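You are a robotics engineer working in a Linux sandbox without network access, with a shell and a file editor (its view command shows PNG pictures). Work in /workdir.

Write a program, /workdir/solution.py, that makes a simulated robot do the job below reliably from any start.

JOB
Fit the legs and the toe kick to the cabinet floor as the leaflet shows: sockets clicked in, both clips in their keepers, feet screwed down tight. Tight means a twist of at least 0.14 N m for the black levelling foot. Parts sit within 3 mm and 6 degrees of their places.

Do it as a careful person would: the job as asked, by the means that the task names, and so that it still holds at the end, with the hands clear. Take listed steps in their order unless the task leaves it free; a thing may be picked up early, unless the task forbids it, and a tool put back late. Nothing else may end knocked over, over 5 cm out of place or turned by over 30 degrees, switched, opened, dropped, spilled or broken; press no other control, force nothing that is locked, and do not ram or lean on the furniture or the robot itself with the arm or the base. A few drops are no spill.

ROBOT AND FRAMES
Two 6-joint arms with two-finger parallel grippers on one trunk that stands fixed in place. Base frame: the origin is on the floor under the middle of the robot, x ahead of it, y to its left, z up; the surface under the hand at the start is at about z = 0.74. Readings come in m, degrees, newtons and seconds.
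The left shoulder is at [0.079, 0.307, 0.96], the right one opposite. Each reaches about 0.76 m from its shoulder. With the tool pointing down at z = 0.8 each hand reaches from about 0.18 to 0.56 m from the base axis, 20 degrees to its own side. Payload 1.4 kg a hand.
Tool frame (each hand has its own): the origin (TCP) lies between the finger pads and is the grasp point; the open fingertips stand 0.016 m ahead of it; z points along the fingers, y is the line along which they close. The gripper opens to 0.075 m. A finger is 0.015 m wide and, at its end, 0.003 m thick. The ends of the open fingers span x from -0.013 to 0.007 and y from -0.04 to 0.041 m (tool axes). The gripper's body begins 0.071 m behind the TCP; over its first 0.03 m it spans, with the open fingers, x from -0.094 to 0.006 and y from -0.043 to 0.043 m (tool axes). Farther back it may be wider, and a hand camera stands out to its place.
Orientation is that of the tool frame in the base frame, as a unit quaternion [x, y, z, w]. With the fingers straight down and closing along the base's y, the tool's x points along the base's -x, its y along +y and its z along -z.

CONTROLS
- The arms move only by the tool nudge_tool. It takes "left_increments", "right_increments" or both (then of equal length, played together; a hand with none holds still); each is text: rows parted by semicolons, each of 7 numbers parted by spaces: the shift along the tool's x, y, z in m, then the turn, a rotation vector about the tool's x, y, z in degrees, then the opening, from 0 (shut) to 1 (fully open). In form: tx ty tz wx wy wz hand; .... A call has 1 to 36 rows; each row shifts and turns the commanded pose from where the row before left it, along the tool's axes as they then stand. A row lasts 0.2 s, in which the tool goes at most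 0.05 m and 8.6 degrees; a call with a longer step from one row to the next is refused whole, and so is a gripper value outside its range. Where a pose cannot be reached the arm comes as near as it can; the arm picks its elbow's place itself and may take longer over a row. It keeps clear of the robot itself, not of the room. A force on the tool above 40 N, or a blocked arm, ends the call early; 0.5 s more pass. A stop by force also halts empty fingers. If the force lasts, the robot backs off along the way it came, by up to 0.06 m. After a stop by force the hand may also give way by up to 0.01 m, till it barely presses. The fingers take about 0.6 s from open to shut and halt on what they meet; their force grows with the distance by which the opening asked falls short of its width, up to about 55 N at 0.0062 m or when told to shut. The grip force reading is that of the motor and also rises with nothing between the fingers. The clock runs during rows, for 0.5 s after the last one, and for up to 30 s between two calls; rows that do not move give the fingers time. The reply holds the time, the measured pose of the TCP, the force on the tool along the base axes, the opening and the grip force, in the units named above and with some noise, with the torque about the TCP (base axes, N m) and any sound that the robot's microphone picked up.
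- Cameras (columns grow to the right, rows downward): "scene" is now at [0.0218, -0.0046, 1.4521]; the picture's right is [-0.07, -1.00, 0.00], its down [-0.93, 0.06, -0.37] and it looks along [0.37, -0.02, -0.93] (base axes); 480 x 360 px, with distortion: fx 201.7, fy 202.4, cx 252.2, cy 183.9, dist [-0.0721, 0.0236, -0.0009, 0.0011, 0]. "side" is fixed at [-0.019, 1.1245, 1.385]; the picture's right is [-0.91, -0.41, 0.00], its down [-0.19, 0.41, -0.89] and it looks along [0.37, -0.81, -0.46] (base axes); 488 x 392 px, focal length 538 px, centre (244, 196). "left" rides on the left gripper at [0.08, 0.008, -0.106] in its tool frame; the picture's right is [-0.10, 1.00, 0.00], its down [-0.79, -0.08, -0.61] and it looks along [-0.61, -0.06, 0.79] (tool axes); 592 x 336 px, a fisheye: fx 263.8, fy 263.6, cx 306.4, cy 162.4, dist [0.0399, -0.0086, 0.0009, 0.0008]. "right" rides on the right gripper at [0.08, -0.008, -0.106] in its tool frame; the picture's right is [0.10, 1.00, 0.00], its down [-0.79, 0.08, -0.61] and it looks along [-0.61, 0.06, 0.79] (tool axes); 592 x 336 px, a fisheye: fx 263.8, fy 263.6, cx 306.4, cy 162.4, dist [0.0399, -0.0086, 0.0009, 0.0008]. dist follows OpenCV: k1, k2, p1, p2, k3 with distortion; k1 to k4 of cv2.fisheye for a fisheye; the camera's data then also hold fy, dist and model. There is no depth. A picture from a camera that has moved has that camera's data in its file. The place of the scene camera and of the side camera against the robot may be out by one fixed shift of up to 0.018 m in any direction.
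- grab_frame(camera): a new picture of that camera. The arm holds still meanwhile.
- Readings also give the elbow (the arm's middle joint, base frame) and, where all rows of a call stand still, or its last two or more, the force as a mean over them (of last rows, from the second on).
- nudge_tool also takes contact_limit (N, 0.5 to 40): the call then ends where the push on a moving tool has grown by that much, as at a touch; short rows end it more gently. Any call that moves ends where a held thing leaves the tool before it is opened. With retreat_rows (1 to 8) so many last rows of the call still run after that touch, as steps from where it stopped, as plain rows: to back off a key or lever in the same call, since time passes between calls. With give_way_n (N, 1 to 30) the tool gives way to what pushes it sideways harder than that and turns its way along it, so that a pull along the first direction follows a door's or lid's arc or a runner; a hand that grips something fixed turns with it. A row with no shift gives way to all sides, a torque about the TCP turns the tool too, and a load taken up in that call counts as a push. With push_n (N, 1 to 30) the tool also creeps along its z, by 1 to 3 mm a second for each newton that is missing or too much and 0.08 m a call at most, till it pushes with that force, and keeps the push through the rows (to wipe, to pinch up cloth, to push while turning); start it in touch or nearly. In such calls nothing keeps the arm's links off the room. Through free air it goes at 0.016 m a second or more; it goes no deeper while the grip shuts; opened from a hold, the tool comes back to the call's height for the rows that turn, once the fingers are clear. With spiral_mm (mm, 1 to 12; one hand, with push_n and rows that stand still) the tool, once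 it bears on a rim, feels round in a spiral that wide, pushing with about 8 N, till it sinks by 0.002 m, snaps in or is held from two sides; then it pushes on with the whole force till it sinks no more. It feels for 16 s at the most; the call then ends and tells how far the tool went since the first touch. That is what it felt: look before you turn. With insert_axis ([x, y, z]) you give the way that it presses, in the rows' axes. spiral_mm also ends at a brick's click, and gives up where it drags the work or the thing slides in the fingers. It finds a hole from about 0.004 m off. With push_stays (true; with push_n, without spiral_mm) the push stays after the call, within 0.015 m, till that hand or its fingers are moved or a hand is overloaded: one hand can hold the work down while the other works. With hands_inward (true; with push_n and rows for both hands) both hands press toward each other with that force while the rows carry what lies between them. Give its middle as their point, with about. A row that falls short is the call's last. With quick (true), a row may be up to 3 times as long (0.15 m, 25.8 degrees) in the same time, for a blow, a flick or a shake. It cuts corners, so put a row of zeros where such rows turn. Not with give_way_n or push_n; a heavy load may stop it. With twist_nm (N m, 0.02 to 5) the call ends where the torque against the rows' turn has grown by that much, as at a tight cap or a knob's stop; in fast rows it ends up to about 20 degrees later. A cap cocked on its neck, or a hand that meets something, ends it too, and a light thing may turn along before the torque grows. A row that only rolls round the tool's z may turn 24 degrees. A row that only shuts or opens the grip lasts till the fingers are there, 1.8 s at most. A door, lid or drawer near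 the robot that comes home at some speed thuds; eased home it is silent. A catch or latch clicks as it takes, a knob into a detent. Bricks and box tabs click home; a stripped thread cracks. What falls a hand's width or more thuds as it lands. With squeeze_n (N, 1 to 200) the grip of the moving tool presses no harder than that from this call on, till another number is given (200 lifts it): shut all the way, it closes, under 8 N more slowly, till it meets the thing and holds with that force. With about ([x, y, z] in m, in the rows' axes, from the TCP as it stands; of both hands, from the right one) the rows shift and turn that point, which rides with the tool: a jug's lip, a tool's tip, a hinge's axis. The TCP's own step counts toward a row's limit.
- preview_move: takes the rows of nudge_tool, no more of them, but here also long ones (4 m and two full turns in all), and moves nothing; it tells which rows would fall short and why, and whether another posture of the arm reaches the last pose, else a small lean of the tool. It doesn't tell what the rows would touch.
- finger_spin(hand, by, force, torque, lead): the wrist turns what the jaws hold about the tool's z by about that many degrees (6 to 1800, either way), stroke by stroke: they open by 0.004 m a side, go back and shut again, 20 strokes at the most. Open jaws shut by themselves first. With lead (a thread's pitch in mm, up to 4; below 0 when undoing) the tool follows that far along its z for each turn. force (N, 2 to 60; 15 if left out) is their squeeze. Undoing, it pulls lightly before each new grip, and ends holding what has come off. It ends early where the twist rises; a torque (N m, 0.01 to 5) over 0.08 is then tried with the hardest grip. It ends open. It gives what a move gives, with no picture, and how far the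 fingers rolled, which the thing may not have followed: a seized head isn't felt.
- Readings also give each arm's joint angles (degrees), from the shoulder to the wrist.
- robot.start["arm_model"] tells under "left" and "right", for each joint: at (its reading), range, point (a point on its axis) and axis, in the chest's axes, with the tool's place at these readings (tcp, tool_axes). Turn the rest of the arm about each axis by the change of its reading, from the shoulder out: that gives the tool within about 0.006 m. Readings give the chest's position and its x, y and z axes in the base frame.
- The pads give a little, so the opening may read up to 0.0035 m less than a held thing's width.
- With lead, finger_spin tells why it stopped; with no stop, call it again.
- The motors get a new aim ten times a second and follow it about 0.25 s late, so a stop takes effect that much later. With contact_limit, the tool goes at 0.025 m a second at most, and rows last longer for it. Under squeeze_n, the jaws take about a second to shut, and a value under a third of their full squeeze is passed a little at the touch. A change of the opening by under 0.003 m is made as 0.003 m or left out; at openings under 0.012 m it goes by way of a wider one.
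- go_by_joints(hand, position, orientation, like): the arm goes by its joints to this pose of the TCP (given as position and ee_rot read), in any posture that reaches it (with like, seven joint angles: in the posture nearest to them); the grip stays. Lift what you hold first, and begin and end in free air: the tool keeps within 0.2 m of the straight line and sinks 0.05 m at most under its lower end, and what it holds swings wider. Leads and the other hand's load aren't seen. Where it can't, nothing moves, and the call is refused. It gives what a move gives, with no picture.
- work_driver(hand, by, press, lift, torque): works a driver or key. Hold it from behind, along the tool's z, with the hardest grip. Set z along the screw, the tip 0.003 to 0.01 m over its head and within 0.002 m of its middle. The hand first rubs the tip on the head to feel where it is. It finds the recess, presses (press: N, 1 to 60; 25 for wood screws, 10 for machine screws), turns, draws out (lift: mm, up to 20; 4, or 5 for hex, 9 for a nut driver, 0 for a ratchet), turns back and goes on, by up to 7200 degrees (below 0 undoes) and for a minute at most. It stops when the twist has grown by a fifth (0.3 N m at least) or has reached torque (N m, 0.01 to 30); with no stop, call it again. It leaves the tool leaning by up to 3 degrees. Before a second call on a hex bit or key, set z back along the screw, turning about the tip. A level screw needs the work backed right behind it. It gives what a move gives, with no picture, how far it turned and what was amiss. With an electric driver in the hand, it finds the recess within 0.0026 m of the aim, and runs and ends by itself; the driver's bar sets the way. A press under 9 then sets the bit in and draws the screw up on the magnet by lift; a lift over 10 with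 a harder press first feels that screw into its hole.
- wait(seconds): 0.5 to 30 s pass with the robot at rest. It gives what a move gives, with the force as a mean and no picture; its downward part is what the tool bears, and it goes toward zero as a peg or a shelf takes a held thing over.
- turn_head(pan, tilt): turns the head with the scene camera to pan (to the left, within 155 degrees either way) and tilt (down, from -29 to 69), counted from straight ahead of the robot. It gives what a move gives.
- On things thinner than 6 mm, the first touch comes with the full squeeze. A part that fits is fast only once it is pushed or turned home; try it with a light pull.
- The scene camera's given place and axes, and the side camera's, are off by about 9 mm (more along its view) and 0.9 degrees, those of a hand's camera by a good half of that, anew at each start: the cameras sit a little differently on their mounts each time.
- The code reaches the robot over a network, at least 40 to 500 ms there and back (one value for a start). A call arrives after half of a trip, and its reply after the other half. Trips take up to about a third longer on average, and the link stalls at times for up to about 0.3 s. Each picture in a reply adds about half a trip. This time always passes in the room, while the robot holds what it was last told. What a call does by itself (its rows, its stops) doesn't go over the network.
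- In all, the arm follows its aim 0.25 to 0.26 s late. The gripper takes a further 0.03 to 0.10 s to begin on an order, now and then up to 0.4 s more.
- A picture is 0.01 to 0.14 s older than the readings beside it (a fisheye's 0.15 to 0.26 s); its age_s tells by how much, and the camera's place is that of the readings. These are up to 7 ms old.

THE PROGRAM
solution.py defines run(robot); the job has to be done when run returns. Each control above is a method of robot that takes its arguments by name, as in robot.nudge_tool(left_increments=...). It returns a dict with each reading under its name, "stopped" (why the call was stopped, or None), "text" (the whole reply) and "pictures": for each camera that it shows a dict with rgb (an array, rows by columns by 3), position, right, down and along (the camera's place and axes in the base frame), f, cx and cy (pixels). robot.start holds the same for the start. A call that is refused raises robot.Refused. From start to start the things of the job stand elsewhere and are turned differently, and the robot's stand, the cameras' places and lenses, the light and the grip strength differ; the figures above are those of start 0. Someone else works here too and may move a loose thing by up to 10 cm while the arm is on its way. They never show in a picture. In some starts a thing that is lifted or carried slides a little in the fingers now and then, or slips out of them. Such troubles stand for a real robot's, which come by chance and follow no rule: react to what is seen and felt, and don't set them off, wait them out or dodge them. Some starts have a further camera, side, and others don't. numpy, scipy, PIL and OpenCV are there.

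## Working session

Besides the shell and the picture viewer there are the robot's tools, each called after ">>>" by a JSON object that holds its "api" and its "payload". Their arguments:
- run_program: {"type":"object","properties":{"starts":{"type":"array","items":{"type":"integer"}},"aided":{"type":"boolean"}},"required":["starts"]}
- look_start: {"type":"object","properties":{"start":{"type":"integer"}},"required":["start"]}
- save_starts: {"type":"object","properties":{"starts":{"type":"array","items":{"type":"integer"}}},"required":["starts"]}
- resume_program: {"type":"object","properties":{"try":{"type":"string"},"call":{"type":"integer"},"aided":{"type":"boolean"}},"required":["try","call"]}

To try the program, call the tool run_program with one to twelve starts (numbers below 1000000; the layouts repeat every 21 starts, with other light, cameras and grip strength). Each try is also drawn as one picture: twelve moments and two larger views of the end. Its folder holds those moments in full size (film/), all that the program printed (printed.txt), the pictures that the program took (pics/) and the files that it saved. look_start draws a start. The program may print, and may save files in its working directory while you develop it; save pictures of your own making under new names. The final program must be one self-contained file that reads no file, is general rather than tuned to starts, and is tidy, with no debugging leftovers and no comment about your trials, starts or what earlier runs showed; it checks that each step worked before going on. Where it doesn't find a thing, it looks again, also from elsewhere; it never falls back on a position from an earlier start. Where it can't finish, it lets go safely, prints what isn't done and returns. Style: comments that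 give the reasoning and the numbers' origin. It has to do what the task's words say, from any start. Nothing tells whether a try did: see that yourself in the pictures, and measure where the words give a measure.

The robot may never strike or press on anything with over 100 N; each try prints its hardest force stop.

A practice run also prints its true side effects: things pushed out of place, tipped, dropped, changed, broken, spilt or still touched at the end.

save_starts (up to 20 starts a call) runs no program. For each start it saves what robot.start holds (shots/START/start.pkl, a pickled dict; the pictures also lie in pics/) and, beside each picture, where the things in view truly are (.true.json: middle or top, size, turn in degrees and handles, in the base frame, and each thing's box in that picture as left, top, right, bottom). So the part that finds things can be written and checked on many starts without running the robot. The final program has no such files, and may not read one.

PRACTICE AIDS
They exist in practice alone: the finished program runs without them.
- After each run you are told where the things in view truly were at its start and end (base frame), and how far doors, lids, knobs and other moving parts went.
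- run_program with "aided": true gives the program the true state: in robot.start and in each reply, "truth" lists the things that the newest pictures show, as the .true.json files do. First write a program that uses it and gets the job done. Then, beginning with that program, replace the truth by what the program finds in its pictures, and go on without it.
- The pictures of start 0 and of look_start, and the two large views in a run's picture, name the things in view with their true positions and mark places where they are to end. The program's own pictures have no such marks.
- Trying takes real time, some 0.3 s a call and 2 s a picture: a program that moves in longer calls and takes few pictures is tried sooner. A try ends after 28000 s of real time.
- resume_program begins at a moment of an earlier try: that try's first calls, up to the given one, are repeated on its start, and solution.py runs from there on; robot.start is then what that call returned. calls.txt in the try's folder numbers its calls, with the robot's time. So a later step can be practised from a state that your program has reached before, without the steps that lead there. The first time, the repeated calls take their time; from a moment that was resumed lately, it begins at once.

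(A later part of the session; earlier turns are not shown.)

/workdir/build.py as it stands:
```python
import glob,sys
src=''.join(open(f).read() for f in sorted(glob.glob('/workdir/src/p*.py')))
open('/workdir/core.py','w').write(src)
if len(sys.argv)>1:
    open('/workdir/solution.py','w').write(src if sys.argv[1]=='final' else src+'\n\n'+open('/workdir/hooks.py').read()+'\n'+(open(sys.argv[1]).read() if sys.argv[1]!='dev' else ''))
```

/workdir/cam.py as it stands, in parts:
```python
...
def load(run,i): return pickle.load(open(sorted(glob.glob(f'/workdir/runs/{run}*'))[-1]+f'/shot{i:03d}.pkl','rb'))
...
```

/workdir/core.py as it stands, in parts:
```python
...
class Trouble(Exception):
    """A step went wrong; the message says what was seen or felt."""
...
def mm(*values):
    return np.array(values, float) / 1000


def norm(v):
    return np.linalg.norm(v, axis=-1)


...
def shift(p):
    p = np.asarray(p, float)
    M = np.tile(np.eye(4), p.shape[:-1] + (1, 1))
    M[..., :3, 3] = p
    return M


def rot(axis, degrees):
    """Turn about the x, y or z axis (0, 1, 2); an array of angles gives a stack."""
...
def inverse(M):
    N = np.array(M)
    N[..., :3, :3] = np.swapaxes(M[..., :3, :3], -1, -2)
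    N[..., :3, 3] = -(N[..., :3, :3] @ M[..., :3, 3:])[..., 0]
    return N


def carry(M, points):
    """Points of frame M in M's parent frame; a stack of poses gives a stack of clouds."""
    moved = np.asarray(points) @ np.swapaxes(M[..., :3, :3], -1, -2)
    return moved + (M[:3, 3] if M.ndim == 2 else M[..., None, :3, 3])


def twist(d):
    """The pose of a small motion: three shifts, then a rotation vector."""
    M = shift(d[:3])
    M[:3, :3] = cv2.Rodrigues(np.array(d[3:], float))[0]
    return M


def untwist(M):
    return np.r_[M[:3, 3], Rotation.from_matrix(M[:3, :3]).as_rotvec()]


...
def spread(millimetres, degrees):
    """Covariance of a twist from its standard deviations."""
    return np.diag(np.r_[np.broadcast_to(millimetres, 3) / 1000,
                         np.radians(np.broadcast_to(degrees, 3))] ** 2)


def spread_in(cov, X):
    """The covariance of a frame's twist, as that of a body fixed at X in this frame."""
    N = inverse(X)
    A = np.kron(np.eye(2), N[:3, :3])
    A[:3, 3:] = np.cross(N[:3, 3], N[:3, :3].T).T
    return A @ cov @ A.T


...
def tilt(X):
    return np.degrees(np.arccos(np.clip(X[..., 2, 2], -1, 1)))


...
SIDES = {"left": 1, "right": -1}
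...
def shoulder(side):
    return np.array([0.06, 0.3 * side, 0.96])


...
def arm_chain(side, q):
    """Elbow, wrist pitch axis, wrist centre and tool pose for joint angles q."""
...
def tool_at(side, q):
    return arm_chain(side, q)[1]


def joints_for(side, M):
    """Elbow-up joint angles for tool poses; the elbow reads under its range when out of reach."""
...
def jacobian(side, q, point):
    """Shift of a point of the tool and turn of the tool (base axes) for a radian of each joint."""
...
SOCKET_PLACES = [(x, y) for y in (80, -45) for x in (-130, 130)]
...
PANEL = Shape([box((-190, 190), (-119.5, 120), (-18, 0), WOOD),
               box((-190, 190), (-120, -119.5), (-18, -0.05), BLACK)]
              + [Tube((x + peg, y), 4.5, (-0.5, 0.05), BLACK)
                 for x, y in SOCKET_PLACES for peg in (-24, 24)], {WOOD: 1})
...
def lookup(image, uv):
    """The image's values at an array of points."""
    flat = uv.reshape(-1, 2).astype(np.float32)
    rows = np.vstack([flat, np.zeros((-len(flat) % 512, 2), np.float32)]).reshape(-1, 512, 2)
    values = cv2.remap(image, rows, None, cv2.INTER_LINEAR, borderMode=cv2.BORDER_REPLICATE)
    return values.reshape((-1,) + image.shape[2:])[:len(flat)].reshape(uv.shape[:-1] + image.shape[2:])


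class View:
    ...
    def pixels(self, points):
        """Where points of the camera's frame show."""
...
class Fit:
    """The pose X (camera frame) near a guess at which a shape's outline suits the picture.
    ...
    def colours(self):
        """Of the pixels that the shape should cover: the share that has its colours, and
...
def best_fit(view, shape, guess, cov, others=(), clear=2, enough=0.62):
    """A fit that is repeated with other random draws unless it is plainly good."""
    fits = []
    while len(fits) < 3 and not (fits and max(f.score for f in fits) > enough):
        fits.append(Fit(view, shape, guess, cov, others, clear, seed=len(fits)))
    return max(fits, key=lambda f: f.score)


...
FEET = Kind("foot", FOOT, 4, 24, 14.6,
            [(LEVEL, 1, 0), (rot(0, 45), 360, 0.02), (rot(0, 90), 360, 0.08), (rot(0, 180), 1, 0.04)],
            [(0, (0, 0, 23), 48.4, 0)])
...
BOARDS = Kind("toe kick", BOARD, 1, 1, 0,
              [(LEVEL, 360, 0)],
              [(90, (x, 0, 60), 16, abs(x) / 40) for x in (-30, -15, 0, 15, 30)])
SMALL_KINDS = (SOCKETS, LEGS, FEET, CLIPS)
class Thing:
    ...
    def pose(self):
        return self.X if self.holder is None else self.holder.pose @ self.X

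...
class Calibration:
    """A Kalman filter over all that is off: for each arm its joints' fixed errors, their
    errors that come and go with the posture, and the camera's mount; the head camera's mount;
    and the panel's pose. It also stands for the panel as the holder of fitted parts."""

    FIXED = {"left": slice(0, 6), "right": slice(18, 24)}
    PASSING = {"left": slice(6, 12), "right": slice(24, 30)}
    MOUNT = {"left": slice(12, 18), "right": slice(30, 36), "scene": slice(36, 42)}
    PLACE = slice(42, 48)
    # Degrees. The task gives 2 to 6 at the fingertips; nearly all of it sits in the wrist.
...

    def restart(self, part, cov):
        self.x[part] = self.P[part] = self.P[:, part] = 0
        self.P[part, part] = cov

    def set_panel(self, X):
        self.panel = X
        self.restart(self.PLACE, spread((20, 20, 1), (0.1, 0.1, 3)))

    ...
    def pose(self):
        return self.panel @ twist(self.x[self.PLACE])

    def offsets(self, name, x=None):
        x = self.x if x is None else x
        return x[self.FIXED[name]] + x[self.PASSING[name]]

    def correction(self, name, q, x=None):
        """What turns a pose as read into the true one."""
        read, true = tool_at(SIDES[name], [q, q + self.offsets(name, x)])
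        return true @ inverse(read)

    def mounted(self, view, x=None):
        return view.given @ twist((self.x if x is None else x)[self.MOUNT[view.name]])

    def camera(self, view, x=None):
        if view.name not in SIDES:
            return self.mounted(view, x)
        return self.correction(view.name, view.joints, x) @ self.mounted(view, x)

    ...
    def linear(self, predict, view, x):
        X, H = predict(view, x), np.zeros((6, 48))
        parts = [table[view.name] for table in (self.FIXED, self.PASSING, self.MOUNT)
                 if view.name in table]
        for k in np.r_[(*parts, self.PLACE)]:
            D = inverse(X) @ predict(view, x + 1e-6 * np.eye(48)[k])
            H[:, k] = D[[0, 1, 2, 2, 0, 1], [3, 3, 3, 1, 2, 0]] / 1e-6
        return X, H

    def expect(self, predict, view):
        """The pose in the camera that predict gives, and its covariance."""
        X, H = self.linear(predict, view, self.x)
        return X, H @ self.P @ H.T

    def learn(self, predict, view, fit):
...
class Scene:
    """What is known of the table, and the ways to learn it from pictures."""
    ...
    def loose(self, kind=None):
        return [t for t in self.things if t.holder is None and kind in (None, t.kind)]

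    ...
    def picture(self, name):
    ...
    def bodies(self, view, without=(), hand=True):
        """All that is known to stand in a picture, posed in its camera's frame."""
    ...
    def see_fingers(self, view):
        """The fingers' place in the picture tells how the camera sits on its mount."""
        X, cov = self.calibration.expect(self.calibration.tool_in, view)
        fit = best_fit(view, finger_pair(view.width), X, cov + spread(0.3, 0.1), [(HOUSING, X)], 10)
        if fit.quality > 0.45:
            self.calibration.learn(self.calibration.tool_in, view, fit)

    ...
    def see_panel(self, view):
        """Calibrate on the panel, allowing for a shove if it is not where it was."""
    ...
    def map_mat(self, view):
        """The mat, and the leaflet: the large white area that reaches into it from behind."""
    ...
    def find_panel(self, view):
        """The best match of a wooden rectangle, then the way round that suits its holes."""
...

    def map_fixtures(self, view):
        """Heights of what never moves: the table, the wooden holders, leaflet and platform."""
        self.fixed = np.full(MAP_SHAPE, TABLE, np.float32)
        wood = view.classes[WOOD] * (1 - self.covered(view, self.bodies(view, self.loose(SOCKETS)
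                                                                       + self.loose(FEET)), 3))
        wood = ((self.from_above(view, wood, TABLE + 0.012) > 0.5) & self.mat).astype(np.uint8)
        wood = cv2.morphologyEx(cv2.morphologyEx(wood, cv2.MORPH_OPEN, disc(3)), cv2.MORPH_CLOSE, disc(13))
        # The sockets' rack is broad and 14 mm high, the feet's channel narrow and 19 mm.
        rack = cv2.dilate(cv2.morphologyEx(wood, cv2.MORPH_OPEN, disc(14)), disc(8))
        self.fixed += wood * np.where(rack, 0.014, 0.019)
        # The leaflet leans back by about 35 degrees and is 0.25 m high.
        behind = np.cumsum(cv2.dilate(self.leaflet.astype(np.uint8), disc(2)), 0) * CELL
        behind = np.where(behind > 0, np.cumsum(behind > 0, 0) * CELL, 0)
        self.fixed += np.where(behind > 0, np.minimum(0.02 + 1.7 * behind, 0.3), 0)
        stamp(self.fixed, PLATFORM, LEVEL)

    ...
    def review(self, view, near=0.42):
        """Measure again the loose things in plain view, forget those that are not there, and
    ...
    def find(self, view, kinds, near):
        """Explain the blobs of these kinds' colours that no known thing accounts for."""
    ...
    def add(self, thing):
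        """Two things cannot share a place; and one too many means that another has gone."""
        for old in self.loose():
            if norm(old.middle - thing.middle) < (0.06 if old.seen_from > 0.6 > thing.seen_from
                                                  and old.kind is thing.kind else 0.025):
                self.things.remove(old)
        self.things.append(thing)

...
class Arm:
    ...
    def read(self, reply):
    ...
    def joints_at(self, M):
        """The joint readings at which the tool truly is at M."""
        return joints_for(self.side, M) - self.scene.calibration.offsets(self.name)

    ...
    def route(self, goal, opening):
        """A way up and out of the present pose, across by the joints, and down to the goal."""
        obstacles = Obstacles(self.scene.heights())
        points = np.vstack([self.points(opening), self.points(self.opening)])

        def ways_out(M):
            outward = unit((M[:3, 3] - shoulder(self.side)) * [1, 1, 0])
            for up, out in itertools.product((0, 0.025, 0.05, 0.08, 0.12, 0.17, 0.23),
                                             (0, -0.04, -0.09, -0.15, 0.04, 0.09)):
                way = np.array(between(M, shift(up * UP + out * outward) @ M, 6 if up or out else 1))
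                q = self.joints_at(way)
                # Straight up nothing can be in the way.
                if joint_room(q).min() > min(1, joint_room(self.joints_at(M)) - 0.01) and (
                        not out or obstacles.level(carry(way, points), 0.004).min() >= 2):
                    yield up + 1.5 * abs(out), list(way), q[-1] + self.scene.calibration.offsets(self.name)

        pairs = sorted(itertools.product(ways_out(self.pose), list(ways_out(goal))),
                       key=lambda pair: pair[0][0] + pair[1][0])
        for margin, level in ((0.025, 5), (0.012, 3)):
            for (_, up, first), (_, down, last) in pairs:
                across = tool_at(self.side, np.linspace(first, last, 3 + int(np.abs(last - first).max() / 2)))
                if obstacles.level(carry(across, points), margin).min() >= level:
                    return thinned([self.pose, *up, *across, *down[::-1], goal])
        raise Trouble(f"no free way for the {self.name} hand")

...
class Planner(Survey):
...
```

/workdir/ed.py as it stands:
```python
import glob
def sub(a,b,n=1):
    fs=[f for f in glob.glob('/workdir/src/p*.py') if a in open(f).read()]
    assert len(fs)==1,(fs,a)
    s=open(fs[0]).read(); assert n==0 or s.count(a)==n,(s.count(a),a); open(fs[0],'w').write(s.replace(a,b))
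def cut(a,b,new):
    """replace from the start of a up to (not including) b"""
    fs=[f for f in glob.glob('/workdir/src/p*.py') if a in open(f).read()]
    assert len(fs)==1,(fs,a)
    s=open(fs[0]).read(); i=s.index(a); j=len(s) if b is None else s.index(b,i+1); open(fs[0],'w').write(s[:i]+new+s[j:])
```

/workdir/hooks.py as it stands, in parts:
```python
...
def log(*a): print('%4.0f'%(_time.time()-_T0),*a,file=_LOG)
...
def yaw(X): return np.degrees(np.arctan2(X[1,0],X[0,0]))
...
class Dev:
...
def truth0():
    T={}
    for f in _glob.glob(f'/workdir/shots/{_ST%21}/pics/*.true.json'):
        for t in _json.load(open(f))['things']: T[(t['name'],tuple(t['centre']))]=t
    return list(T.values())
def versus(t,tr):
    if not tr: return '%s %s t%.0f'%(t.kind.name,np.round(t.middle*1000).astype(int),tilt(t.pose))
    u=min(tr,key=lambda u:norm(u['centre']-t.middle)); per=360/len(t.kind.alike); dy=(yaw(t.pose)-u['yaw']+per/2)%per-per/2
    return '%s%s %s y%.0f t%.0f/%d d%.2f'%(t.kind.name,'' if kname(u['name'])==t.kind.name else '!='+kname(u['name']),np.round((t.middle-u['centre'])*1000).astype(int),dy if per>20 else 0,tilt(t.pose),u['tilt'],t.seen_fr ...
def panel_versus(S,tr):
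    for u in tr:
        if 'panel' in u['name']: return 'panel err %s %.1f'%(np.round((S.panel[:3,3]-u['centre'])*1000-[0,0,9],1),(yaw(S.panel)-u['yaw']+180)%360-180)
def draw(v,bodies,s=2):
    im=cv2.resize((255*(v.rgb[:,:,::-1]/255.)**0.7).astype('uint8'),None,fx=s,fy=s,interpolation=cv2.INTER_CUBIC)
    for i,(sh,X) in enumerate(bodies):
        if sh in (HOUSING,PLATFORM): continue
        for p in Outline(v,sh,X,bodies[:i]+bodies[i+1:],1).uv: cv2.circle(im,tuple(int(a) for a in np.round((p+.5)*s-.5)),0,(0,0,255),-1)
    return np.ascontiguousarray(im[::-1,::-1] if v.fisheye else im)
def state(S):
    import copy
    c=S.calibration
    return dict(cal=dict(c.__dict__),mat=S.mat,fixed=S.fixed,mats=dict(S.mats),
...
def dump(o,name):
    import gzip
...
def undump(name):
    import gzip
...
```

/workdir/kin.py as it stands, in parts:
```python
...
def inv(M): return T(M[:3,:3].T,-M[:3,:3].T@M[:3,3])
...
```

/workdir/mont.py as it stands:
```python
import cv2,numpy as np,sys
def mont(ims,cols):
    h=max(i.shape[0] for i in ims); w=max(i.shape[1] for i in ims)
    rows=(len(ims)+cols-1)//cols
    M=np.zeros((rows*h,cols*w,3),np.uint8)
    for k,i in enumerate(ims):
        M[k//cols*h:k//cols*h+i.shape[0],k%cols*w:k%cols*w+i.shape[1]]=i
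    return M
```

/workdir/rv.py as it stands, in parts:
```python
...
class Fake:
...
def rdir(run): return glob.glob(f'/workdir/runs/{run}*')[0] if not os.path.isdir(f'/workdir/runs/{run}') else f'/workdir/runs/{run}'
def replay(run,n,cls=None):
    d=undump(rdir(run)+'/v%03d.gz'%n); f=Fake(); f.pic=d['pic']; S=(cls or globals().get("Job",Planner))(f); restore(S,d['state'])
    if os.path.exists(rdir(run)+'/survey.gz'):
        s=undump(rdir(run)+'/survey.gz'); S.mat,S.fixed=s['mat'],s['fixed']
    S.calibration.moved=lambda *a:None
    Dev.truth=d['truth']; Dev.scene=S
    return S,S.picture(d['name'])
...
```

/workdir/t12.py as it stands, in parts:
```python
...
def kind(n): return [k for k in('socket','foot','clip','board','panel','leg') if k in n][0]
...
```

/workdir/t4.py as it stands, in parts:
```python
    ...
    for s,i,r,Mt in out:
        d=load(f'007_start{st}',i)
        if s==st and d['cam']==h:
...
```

```bash
cd /workdir; cat > c1.py <<'EOF'
from rv import *
import rv,pickle
from cam import load
rv.log=lambda *a:None
out={}
for st in (0,3,14):
    f=Fake(); S=Planner(f); d=load(f'007_start{st}',0); f.pic=d['pic']; Dev.scene=S; v=S.picture('scene'); S.map_mat(v); S.find_panel(v)
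    tp=[t for t in d['truth'] if 'panel' in t['name']][0]; print(st,yaw(S.panel),tp)
    S.find(v,(BOARDS,),2); S.find(v,SMALL_KINDS,2); data=[]
    for i in range(1,45):
        d=load(f'007_start{st}',i); f.pic=d['pic']; A=S.arms[d['cam']]; A.read(d['read']); v=S.picture(d['cam'])
        if i%22 in(1,2,3): S.see_fingers(v)
        X,cov=S.calibration.expect(S.calibration.panel_in,v)
        if S.see_panel(v) and Dev.last.quality>0.7: data.append(dict(name=v.name,q=v.joints,given=v.given,tool=v.tool,X=Dev.last.X,info=Dev.last.info,i=i))
    print(len(data),panel_versus(S,[tp]),S.calibration.x[:6],S.calibration.x[18:24])
    out[st]=(tp,data)
pickle.dump(out,open('tmp/c1.pkl','wb'))
EOF
python3 c1.py
cat > c2.py <<'EOF'
from rv import *
import pickle
from scipy.optimize import least_squares
np.set_printoptions(precision=2)
D=pickle.load(open('tmp/c1.pkl','rb'))
def grav(side,q):
    pts,tool=arm_chain(side,q); R=lambda p: norm((p-shoulder(side))[:2])
    com=carry(tool,[-0.044,0,-0.1]); J=jacobian(side,q,[-0.044,0,-0.1])[2]*0.8*9.8
    J[1]-=9.8*(1.0*R(pts[0])+1.0*(R(pts[0])+R(pts[1]))/2+0.5*R(pts[1])); J[2]-=9.8*(0.5+0.5)*(R(pts[1])-R(pts[0]))
    return J
for st,(tp,data) in D.items():
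  for name in SIDES:
    side=SIDES[name]; dd=[d for d in data if d['name']==name]
    for k,d in enumerate(dd):
        d['g']=grav(side,d['q']); d['s']=np.sign(d['q']-dd[k-1]['q']); n=np.linalg.inv(d['info']/2+np.eye(6))+spread_in(spread(0.5,0.1),d['X']); d['W']=np.linalg.cholesky(np.linalg.inv(n)).T
    for model in ('off','off+base','off+grav','off+back','off+scale','off+sincos','off+grav+sincos'):
        def res(x,raw=False):
            P=shift(np.add(tp['centre'],[0,0,0.009]))@rot(2,tp['yaw']+x[12]); r=[]
            for d in dd:
                o=x[:6].copy(); B=np.eye(4); q=d['q']
                if 'grav' in model: o+=x[13:19]*d['g']
                if 'back' in model: o+=x[13:19]*d['s']
                if 'scale' in model: o+=x[13:19]*np.radians(q)
                if 'sincos' in model: o+=x[19:25]*np.sin(np.radians(q))+x[25:31]*np.cos(np.radians(q))
                if 'base' in model: B=shift(shoulder(side))@twist(x[13:19]/100)@shift(-shoulder(side))
                a,b=tool_at(side,[q,q+o]); C=B@b@inverse(a)@d['given']@twist(x[6:12]/1000)
                e=untwist(inverse(inverse(C)@P)@d['X']); r.append(untwist(inverse(C)@P@inverse(d['X']))*[1000,1000,1000,57,57,57] if raw else d['W']@e)
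            return np.array(r) if raw else np.r_[np.ravel(r),x[12]/0.3,x[6:12]/8,x[13:]/3,x[:6]/5]
        s=least_squares(res,np.zeros(31 if 'sincos' in model else 19),max_nfev=8); x=s.x
        print(st,name,model,'chi%.2f'%np.sqrt(np.mean(s.fun[:6*len(dd)]**2)),res(x,True).std(0),x[:6] if model in('off','off+grav') else '',x[13:] if model!='off' else '')
EOF
python3 c2.py
```

```text
0 -95.01260661530489 {'name': 'cabinet floor panel', 'centre': [0.513, -0.071, 0.749], 'size': [0.38, 0.24, 0.018], 'yaw': -95.0, 'tilt': 0, 'foot_top_z': [0.74, 0.758]}
41 panel err [15.5  5.5 -1.3] 1.1 [ 0.9  0.3 -0.3 -2.1  0.4  2.4] [ 1.  -0.  -0.3 -4.4 -0.4  1.2]
3 -89.54310750223226 {'name': 'cabinet floor panel', 'centre': [0.46, 0.04, 0.749], 'size': [0.38, 0.24, 0.018], 'yaw': -90.0, 'tilt': 0, 'foot_top_z': [0.74, 0.758]}
43 panel err [  7.1 -11.4  -1.1] -1.7 [-2.5 -0.   0.1 -3.7  2.4  0.3] [-1.   0.4 -0.2  0.6 -2.1 -1. ]
14 84.63127388080486 {'name': 'cabinet floor panel', 'centre': [0.525, 0.102, 0.749], 'size': [0.38, 0.24, 0.018], 'yaw': 85.0, 'tilt': 0, 'foot_top_z': [0.74, 0.758]}
44 panel err [ 4.   4.3 -1. ] 0.6 [ 0.2 -0.1  0.3 -0.6  0.7 -0.6] [ 0.4  0.2 -0.3 -0.9  0.7  4.6]
0 left off chi1.58 [2.49 1.79 1.11 0.2  0.25 0.19] [-0.35 -0.32  0.88 -2.24  0.31  2.09] 
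0 left off+base chi0.90 [0.76 0.7  0.67 0.13 0.18 0.07]  [-0.88  0.35  0.15 -0.13 -1.6  -0.02]
0 left off+grav chi1.34 [2.03 1.28 1.11 0.2  0.22 0.22] [-0.37 -1.51 -1.16 -1.93  0.36  2.02] [-0.   -0.09 -0.43 -0.49 -1.16  0.  ]
0 left off+back chi1.48 [2.21 1.57 1.18 0.2  0.19 0.2 ]  [-0.03  0.06 -0.03 -0.04 -0.12 -0.08]
0 left off+scale chi1.20 [1.62 1.24 0.98 0.2  0.22 0.17]  [ 0.47 -0.2  -0.98 -1.13  0.06  0.06]
0 left off+sincos chi1.12 [1.55 1.28 1.2  0.17 0.21 0.19]  [ 0.    0.    0.    0.    0.   -0.    0.23  0.24 -1.17 -1.07 -0.58  0.17  1.14  1.09  0.98  1.    2.12 -0.15]
0 left off+grav+sincos chi1.11 [1.57 1.26 1.17 0.17 0.21 0.2 ]  [ 0.    0.11 -0.05 -0.74  1.22 -0.    0.23  0.98 -0.79 -1.15 -1.28  0.17  1.08  0.61  0.94  0.41  2.05 -0.15]
0 right off chi3.22 [4.33 3.97 2.87 0.29 0.31 0.39] [ 1.24 -1.92  2.94 -5.23 -0.4   0.37] 
0 right off+base chi1.07 [0.64 0.67 0.69 0.16 0.13 0.12]  [-2.03  0.27  0.65 -0.62 -0.85 -0.02]
0 right off+grav chi2.26 [3.56 2.51 2.64 0.35 0.32 0.35] [ 1.18 -5.19  1.36 -4.48 -0.34  0.43] [-0.   -0.26 -0.34 -1.54 -3.35  0.  ]
0 right off+back chi2.97 [4.05 3.56 2.64 0.32 0.32 0.36]  [ 0.07  0.05 -0.22 -0.1  -0.07 -0.03]
0 right off+scale chi1.96 [2.83 2.04 2.4  0.31 0.39 0.28]  [ 0.75  0.58 -1.4  -2.3  -1.08  0.13]
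0 right off+sincos chi1.88 [2.85 1.96 2.42 0.26 0.41 0.27]  [ 0.   -0.   -0.    0.    0.   -0.    1.04  0.99 -1.55  0.29 -1.62  0.11  0.19  0.88  1.39  3.05 -4.19 -0.44]
0 right off+grav+sincos chi1.87 [2.86 1.95 2.43 0.26 0.4  0.27]  [-0.   -0.02  0.02 -0.45 -1.06 -0.    1.05  0.83 -1.39  0.23 -1.05  0.11  0.21  0.81  1.41  2.83 -4.24 -0.44]
3 left off chi2.22 [2.53 2.68 1.57 0.22 0.2  0.14] [-1.68 -1.35  3.4  -5.52  2.33  0.37] 
3 left off+base chi0.83 [0.65 0.43 0.54 0.1  0.14 0.08]  [-1.62 -0.26  0.09  0.5  -0.97 -0.08]
3 left off+grav chi1.70 [2.26 2.05 1.52 0.3  0.23 0.18] [-1.66 -3.39  2.79 -4.99  2.24  0.37] [ 0.   -0.19 -0.11 -0.33 -1.56  0.  ]
3 left off+back chi2.08 [2.24 2.57 1.53 0.26 0.17 0.17]  [-0.01  0.   -0.12  0.06 -0.04 -0.04]
3 left off+scale chi1.47 [1.86 1.68 1.31 0.24 0.27 0.15]  [ 0.69  0.22 -1.09 -0.95  0.15  0.08]
3 left off+sincos chi1.41 [1.66 1.69 1.28 0.22 0.28 0.18]  [ 0.    0.    0.   -0.   -0.    0.    0.62  0.75 -1.16 -2.2   0.2   0.04  0.56  1.32  1.19  0.25 -0.32  0.14]
3 left off+grav+sincos chi1.40 [1.65 1.71 1.26 0.22 0.27 0.18]  [-0.   -0.11 -0.13  0.99 -0.38  0.    0.61  0.03 -1.66 -3.38  0.43  0.05  0.55  1.92  1.24  0.37 -0.33  0.13]
3 right off chi0.79 [0.51 0.55 0.39 0.14 0.11 0.1 ] [ 0.31  0.34  0.07  0.33 -1.91 -0.89] 
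3 right off+base chi0.66 [0.45 0.37 0.3  0.08 0.11 0.1 ]  [ 0.23 -0.11 -0.19  0.14 -0.89  0.1 ]
3 right off+grav chi0.73 [0.52 0.59 0.35 0.12 0.11 0.11] [ 0.33  0.63 -0.21  0.29 -2.   -0.87] [-0.    0.02 -0.04 -0.11  0.75  0.  ]
3 right off+back chi0.67 [0.52 0.57 0.4  0.13 0.08 0.07]  [-0.04 -0.03  0.01 -0.06 -0.09 -0.09]
3 right off+scale chi0.72 [0.51 0.55 0.33 0.12 0.1  0.11]  [-0.03 -0.08  0.01 -0.11  0.4  -0.09]
3 right off+sincos chi0.68 [0.49 0.54 0.34 0.12 0.1  0.1 ]  [-0.   -0.   -0.   -0.   -0.   -0.   -0.03 -0.02 -0.08  0.52 -0.    0.01  0.01  0.17 -0.04  0.44 -1.67  0.26]
3 right off+grav+sincos chi0.66 [0.46 0.54 0.35 0.11 0.1  0.1 ]  [-0.    0.08 -0.07 -0.44  1.64  0.   -0.02  0.43 -0.04  1.02 -0.85  0.    0.02 -0.21 -0.12  0.29 -1.6   0.27]
14 left off chi0.92 [0.8  0.84 0.7  0.14 0.13 0.1 ] [-0.36 -0.26  0.84 -0.92  0.56 -0.57] 
14 left off+base chi0.80 [0.73 0.54 0.56 0.12 0.12 0.09]  [-0.19 -0.05 -0.04  0.15 -0.69 -0.04]
14 left off+grav chi0.82 [0.61 0.73 0.63 0.13 0.13 0.1 ] [-0.37 -0.76  0.21 -0.74  0.57 -0.58] [ 0.   -0.04 -0.11 -0.59 -0.2   0.  ]
14 left off+back chi0.84 [0.67 0.85 0.74 0.12 0.11 0.08]  [-0.06 -0.02 -0.03 -0.05 -0.07 -0.11]
14 left off+scale chi0.81 [0.65 0.71 0.72 0.13 0.14 0.1 ]  [-0.01  0.09 -0.19 -0.37  0.11 -0.1 ]
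14 left off+sincos chi0.79 [0.64 0.7  0.67 0.13 0.13 0.1 ]  [-0.    0.   -0.   -0.    0.   -0.    0.03  0.38 -0.08  0.03  0.16 -0.1  -0.04  0.43  0.12  0.47 -0.3  -0.05]
14 left off+grav+sincos chi0.75 [0.64 0.68 0.63 0.11 0.13 0.1 ]  [-0.   -0.    0.06 -1.16  0.61  0.    0.05  0.44  0.52 -0.51 -0.3  -0.07  0.02  0.18  0.07 -0.48  0.04 -0.08]
14 right off chi1.33 [1.13 1.38 0.8  0.16 0.2  0.13] [ 0.25 -0.16  1.11 -1.9   0.76  5.02] 
14 right off+base chi1.03 [0.52 0.42 0.71 0.11 0.19 0.12]  [-0.79  0.12 -0.08 -0.61 -0.51 -0.06]
14 right off+grav chi1.14 [1.08 0.91 0.64 0.13 0.2  0.14] [ 0.25 -1.   -0.1  -1.35  0.69  4.99] [ 0.   -0.06 -0.16 -1.38 -1.8   0.  ]
14 right off+back chi1.09 [0.89 1.28 0.76 0.13 0.13 0.1 ]  [-0.08 -0.01 -0.1  -0.12 -0.19 -0.15]
14 right off+scale chi1.15 [0.9  0.93 0.84 0.14 0.21 0.14]  [ 0.19  0.1  -0.45 -1.08 -0.37  0.03]
14 right off+sincos chi1.13 [0.92 0.91 0.85 0.13 0.21 0.13]  [-0.    0.   -0.   -0.   -0.   -0.   -0.03  0.17 -0.13  0.47 -0.39  0.09 -0.47  0.14  0.49  1.92  0.11  0.24]
14 right off+grav+sincos chi1.09 [0.96 0.83 0.71 0.11 0.21 0.14]  [-0.    0.09  0.03 -1.64 -1.12  0.   -0.09  0.82  0.12  0.53 -0.15  0.1  -0.44 -0.17  0.52  1.04  0.1   0.33]
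```

```bash
cd /workdir; python3 - <<'EOF'
from ed import *
cut('''    """A Kalman filter over all''',"    def restart(",'''    """A Kalman filter over all that is off: for each arm its base, its joints' fixed errors,
    their errors that come and go with the posture, and the camera's mount; the head camera's
    mount; and the panel's pose. It also stands for the panel as the holder of fitted parts."""

    SIZE = 60
    FIXED = {"left": slice(0, 6), "right": slice(24, 30)}
    PASSING = {"left": slice(6, 12), "right": slice(30, 36)}
    BASE = {"left": slice(12, 18), "right": slice(36, 42)}
    MOUNT = {"left": slice(18, 24), "right": slice(42, 48), "scene": slice(48, 54)}
    PLACE = slice(54, 60)
    # Degrees. The task gives 2 to 6 at the fingertips; nearly all of it sits in the wrist.
    FIXED_SPREAD = np.array([0.5, 0.6, 0.6, 3, 3, 3])
    PASSING_SPREAD = np.array([0.07, 0.1, 0.1, 0.18, 0.18, 0.18])

    def __init__(self):
        self.x, self.P, self.panel = np.zeros(self.SIZE), np.zeros((self.SIZE,) * 2), None
        self.last_joints = {}
        for name in SIDES:
            self.restart(self.FIXED[name], np.diag(self.FIXED_SPREAD ** 2))
            self.restart(self.PASSING[name], np.diag(self.PASSING_SPREAD ** 2))
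            self.restart(self.BASE[name], spread((12, 4, 4), (0.4, 0.5, 0.2)))
            self.restart(self.MOUNT[name], spread((3, 3, 6), 0.4))
        self.restart(self.MOUNT["scene"], spread((7, 7, 12), 0.8))

''')
cut("    def correction(self, name","    def mounted",'''    def base(self, name, x=None):
        at = shoulder(SIDES[name])
        return shift(at) @ twist((self.x if x is None else x)[self.BASE[name]]) @ shift(-at)

    def correction(self, name, q, x=None):
        """What turns a pose as read into the true one."""
        read, true = tool_at(SIDES[name], [q, q + self.offsets(name, x)])
        return self.base(name, x) @ true @ inverse(read)

''')
sub("np.zeros((6, 48))","np.zeros((6, self.SIZE))"); sub("(self.FIXED, self.PASSING, self.MOUNT)","(self.FIXED, self.PASSING, self.BASE, self.MOUNT)")
sub("np.eye(48)","np.eye(self.SIZE)",2)
sub("""        return joints_for(self.side, M) - self.scene.calibration.offsets(self.name)""",
"""        calibration = self.scene.calibration
        return joints_for(self.side, inverse(calibration.base(self.name)) @ M) - calibration.offsets(self.name)

    def pose_at(self, q):
        calibration = self.scene.calibration
        return calibration.base(self.name) @ tool_at(self.side, q + calibration.offsets(self.name))""")
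sub("q[-1] + self.scene.calibration.offsets(self.name)","q[-1]")
sub("across = tool_at(self.side, np.linspace(","across = self.pose_at(np.linspace(")
cut("""        fits = []
        for half in (0, 180):""","    def map_fixtures",'''        holes = mm(*((x + peg, y, 0) for x, y in SOCKET_PLACES for peg in (-24, 24)))
        cov, others = spread((4, 4, 8), (0.7, 0.7, 1.5)), self.bodies(view, [PANEL, *self.loose()])
        fit = best_fit(view, PANEL, inverse(view.pose) @ X, cov, others)
        half = min(rot(2, [0, 180]), key=lambda R: lookup(view.tone, view.pixels(carry(fit.X @ R, holes)))[:, 0].sum())
        fit = best_fit(view, PANEL, fit.X @ half, cov, others)
        if fit.quality < 0.35:
            raise Trouble("the panel is not to be seen")
        self.calibration.set_panel(X @ half)
        self.calibration.learn(self.calibration.panel_in, view, fit)

''')
EOF
python3 build.py; cat > rs.py <<'EOF'
from rv import *
import rv
if not os.environ.get('V'): rv.log=lambda *a:None
for run in sys.argv[1:]:
    fs=sorted(glob.glob(rdir(run)+'/v*.gz')); f=Fake(); S=Planner(f); Dev.scene=S; rv._ST=int(rdir(run).split('start')[-1]); tr=truth0()
    def pic(i):
        d=undump(fs[i]); f.pic=d['pic']; Dev.truth=tr
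        for n,a in d['state']['arms'].items(): S.arms[n].__dict__.update(a)
        rv.log('picture',i+1); return S.picture(d['name'])
    v=pic(0); S.map_mat(v); S.find_panel(v); S.map_fixtures(v)
    for i in range(1,7): w=pic(i); S.see_fingers(w); S.see_panel(w)
    v.pose=S.calibration.camera(v); S.map_mat(v); S.find(v,(BOARDS,),2); S.find(v,SMALL_KINDS,2); S.map_fixtures(v)
    cv2.imwrite('tmp/h_%d.png'%rv._ST,draw(v,S.bodies(v))[100:560])
    for i in range(7,len(fs)): w=pic(i); S.see_panel(w); S.review(w)
    print(run,panel_versus(S,tr),len(S.things),'; '.join(versus(t,tr) for t in S.things))
    dump(state(S),rdir(run)+'/survey.gz')
EOF
(python3 rs.py 011_start0 011_start2 011_start5 & python3 rs.py 011_start12 011_start14; wait) | sed 's/ d0\.[1-4][0-9]//g'; python3 -c "
import cv2;from mont import mont
cv2.imwrite('tmp/a.png',mont([cv2.imread(f'tmp/h_{s}.png') for s in(0,2,5,12)],2))"
```

```text
011_start12 panel err [-4.  -0.8  0. ] -0.1 14 toe kick [-3  0  1] y-1 t1/0 d0.74; clip [-6 -1 -1] y-2 t1/0; leg [-5 -1 -1] y-2 t0/0; socket [-4  1 -1] y-0 t0/0; leg [-3  0 -1] y34 t1/0; socket [-1 -2 -3] y-0 t1/0; socket [-1 -1 -4] y-0 t1/0; socket [-4 -1  1] y-0 t0/0; foot [3 5 9] y0 t177/0; clip [-2 -1 -1] y-1 t0/0; foot [ 1 -1 -5] y0 t4/0; foot [ 0 -3 -3] y0 t4/0; leg [ 0 -4 -2] y9 t0/0; foot [-1  0 -2] y0 t7/0
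011_start14 panel err [22.2 -1.8 -0.3] 0.0 17 toe kick [6 7 1] y-0 t1/0 d0.80; socket!=leg [-73  23 -22] y-21 t3/0; socket [23 -2 -2] y-0 t0/0; leg [21  1 -3] y7 t0/0; leg [22 -1 -1] y-3 t0/0; socket [24  1 -3] y-0 t3/3; clip [23 -1 -2] y-0 t1/0; socket [21 -1 -1] y0 t1/0; socket [24  0 -2] y-1 t0/0; foot [26 -1 -6] y0 t3/0; socket!=foot [ -65 -102   -2] y-63 t2/0; foot [26  2 -1] y0 t3/0; foot [26 -2 -2] y0 t4/0; leg [24 -2 -2] y-3 t0/0; leg [23 -2 -2] y-2 t1/0; foot [24  0 -4] y0 t4/0; clip [21 -3  0] y-3 t1/0
011_start0 panel err [15.6 -3.2  0.1] 0.2 18 toe kick [ 6 -2 -3] y0 t1/0 d0.76; socket [21 -1 -4] y0 t1/0; leg [20 -3 -2] y2 t1/0; leg [18 -3 -1] y-2 t0/0; socket [22 -5 -3] y-0 t1/0; socket [18 -2 -2] y1 t32/31; clip [19  0 -3] y-0 t2/0; socket [15 -1 -2] y4 t3/0; leg [18 -4 -1] y-5 t0/0; foot [19 -3 -4] y0 t5/0; foot [18 -4 -2] y0 t4/0; socket!=leg [-64 -32 -23] y-41 t1/0; leg [19 -3 -2] y21 t0/0; foot [20 -1 -3] y0 t4/0; socket!=leg [  40 -113  -23] y-42 t23/0; leg!=toe kick [ 35  51 -27] y1 t91/0; clip [18 -3 -1] y-1 t0/0; foot [18 -4 -2] y0 t3/0
011_start2 panel err [-2.2  4.1  0.1] 0.0 14 toe kick [-1  8  1] y1 t3/0 d0.77; clip [2 3 0] y1 t0/0 d0.99; clip [-7  4  0] y3 t0/0 d1.01; socket [-1  5 -3] y-1 t1/0; leg [ 0  4 -3] y3 t0/0; leg [ 1  6 -3] y-2 t0/0; socket [ 0  6 -4] y0 t0/0; foot [ 1  8 -7] y0 t4/0; foot [-3  7 -1] y0 t46/45; leg [-1  5  0] y-2 t0/0; foot [ 1  9 -3] y0 t3/0; foot [ 1  8 -2] y0 t42/0; leg [2 6 1] y-0 t1/0; leg!=foot [147 151   4] y22 t89/0
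011_start5 panel err [-0.7  0.5  0. ] 0.6 15 toe kick [0 1 1] y0 t0/0 d0.77; foot!=socket [ 0  3 -2] y0 t1/0 d0.91; leg [ 4  1 -2] y26 t0/0; clip [ 3  2 -1] y0 t2/0; socket [ 4  3 -9] y1 t2/0; leg [ 4  3 -2] y1 t0/0; socket [ 5  3 -3] y-0 t1/0; socket [-10  -1  -1] y-1 t7/0; foot [3 1 7] y0 t176/0; leg [1 0 0] y-1 t0/0; foot [ 3  2 -6] y0 t4/0; leg [ 1  1 -1] y0 t1/0; clip [ 1  0 -1] y1 t0/0; foot [ 3  3 -5] y0 t47/45; foot [ 3  3 -3] y0 t3/0
```

View /workdir/tmp/a.png

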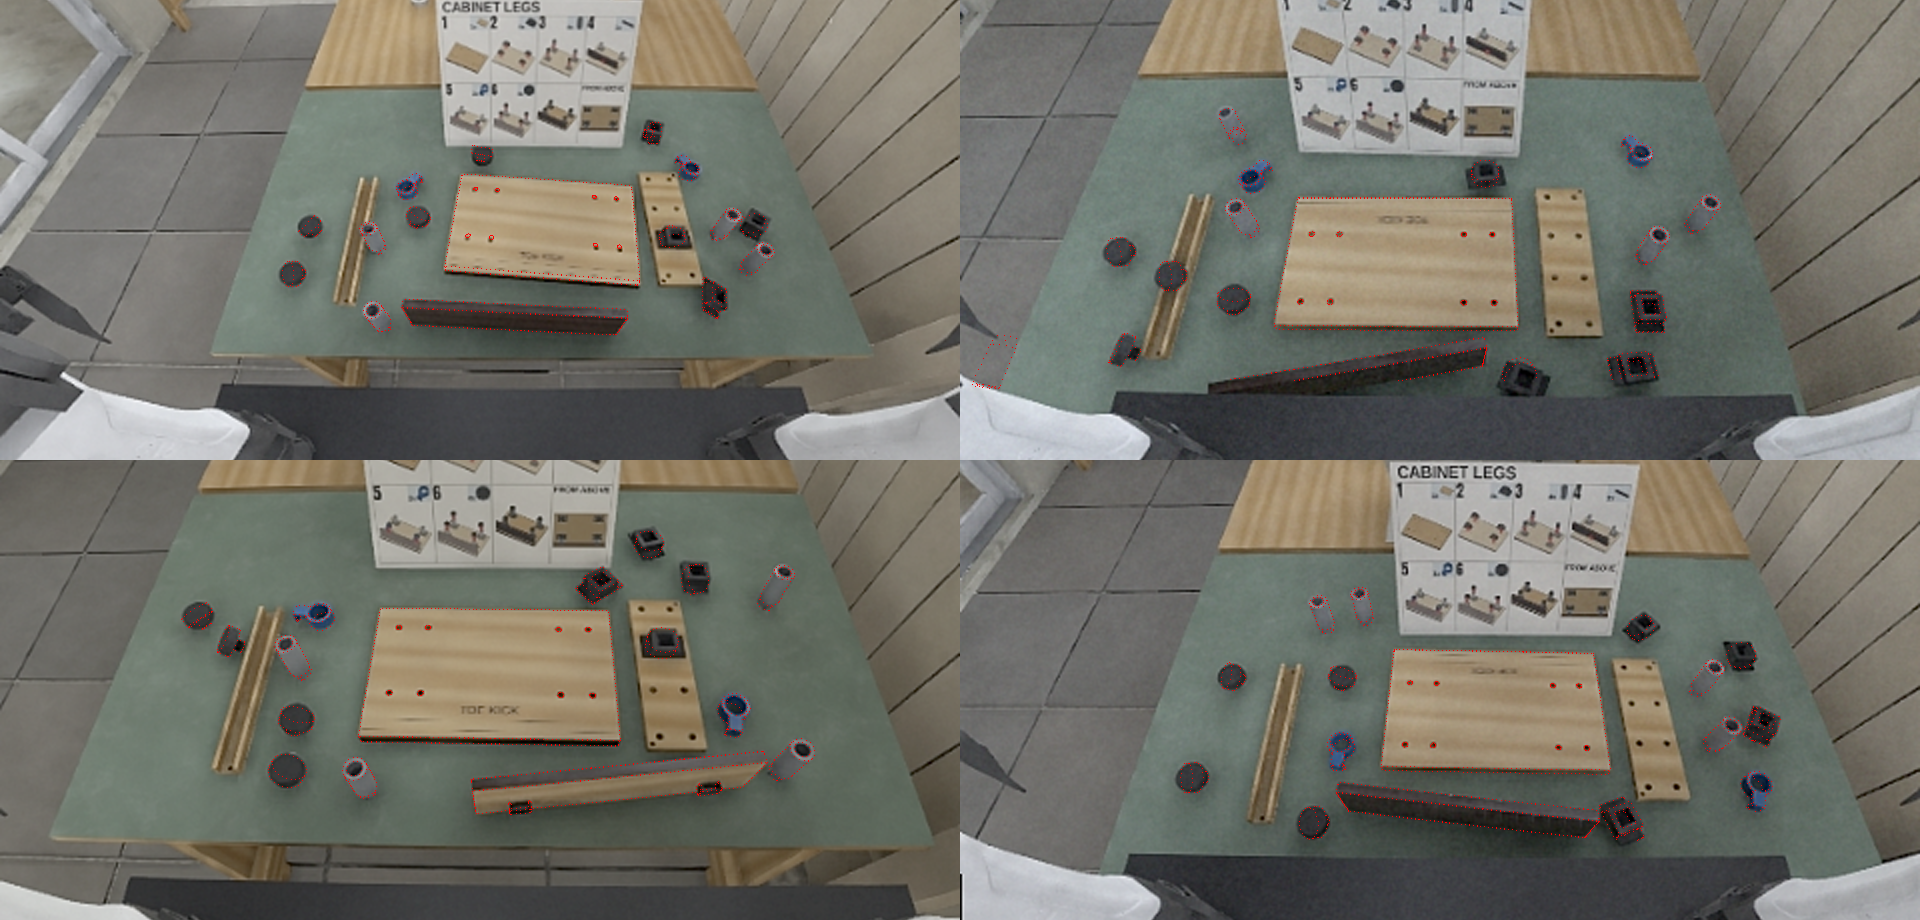

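```bash
cd /workdir; cat > rs2.py <<'EOF'
from rv import *
import rv
ims=[]
rv.log=lambda *a:None
old=Scene.explain
def ex(S,view,blob,allowed,kinds):
    t=old(S,view,blob,allowed,kinds)
    if view.fisheye:
        c=np.argwhere(blob).mean(0)[::-1]; txt='none'; b=[]
        if t is not None:
            f=Fit(view,t.kind.shape,inverse(view.pose)@t.pose,spread(0.1,0.1),S.bodies(view),3); b=[(t.kind.shape,f.X)]
            txt='%s q%.2f n%.0f c%.2f'%(t.kind.name[:2],f.quality,f.support,f.colours()[0]); w=versus(t,Dev.truth)
        if t is None or '!=' in w or t.kind is FEET or f.quality<0.6:
            im=draw(view,b,2)[::-1,::-1]; im=np.pad(im,((80,80),(80,80),(0,0))); x,y=(c*2).astype(int); im=np.ascontiguousarray(im[y:y+160,x:x+160][::-1,::-1])
            cv2.putText(im,txt,(2,12),0,0.42,(0,255,255)); 
            if t is not None: cv2.putText(im,'t%.0f'%tilt(t.pose),(2,155),0,0.42,(0,255,255))
            ims.append(im)
    return t
Scene.explain=ex
exec(open('rs.py').read().split("if not os")[1].split('\n',1)[1].replace("    print(run","    (run"))
cv2.imwrite('tmp/a.png',mont(ims,10))
EOF
python3 rs2.py 011_start0 011_start2 011_start12 011_start14
```

```text
(no output)
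```

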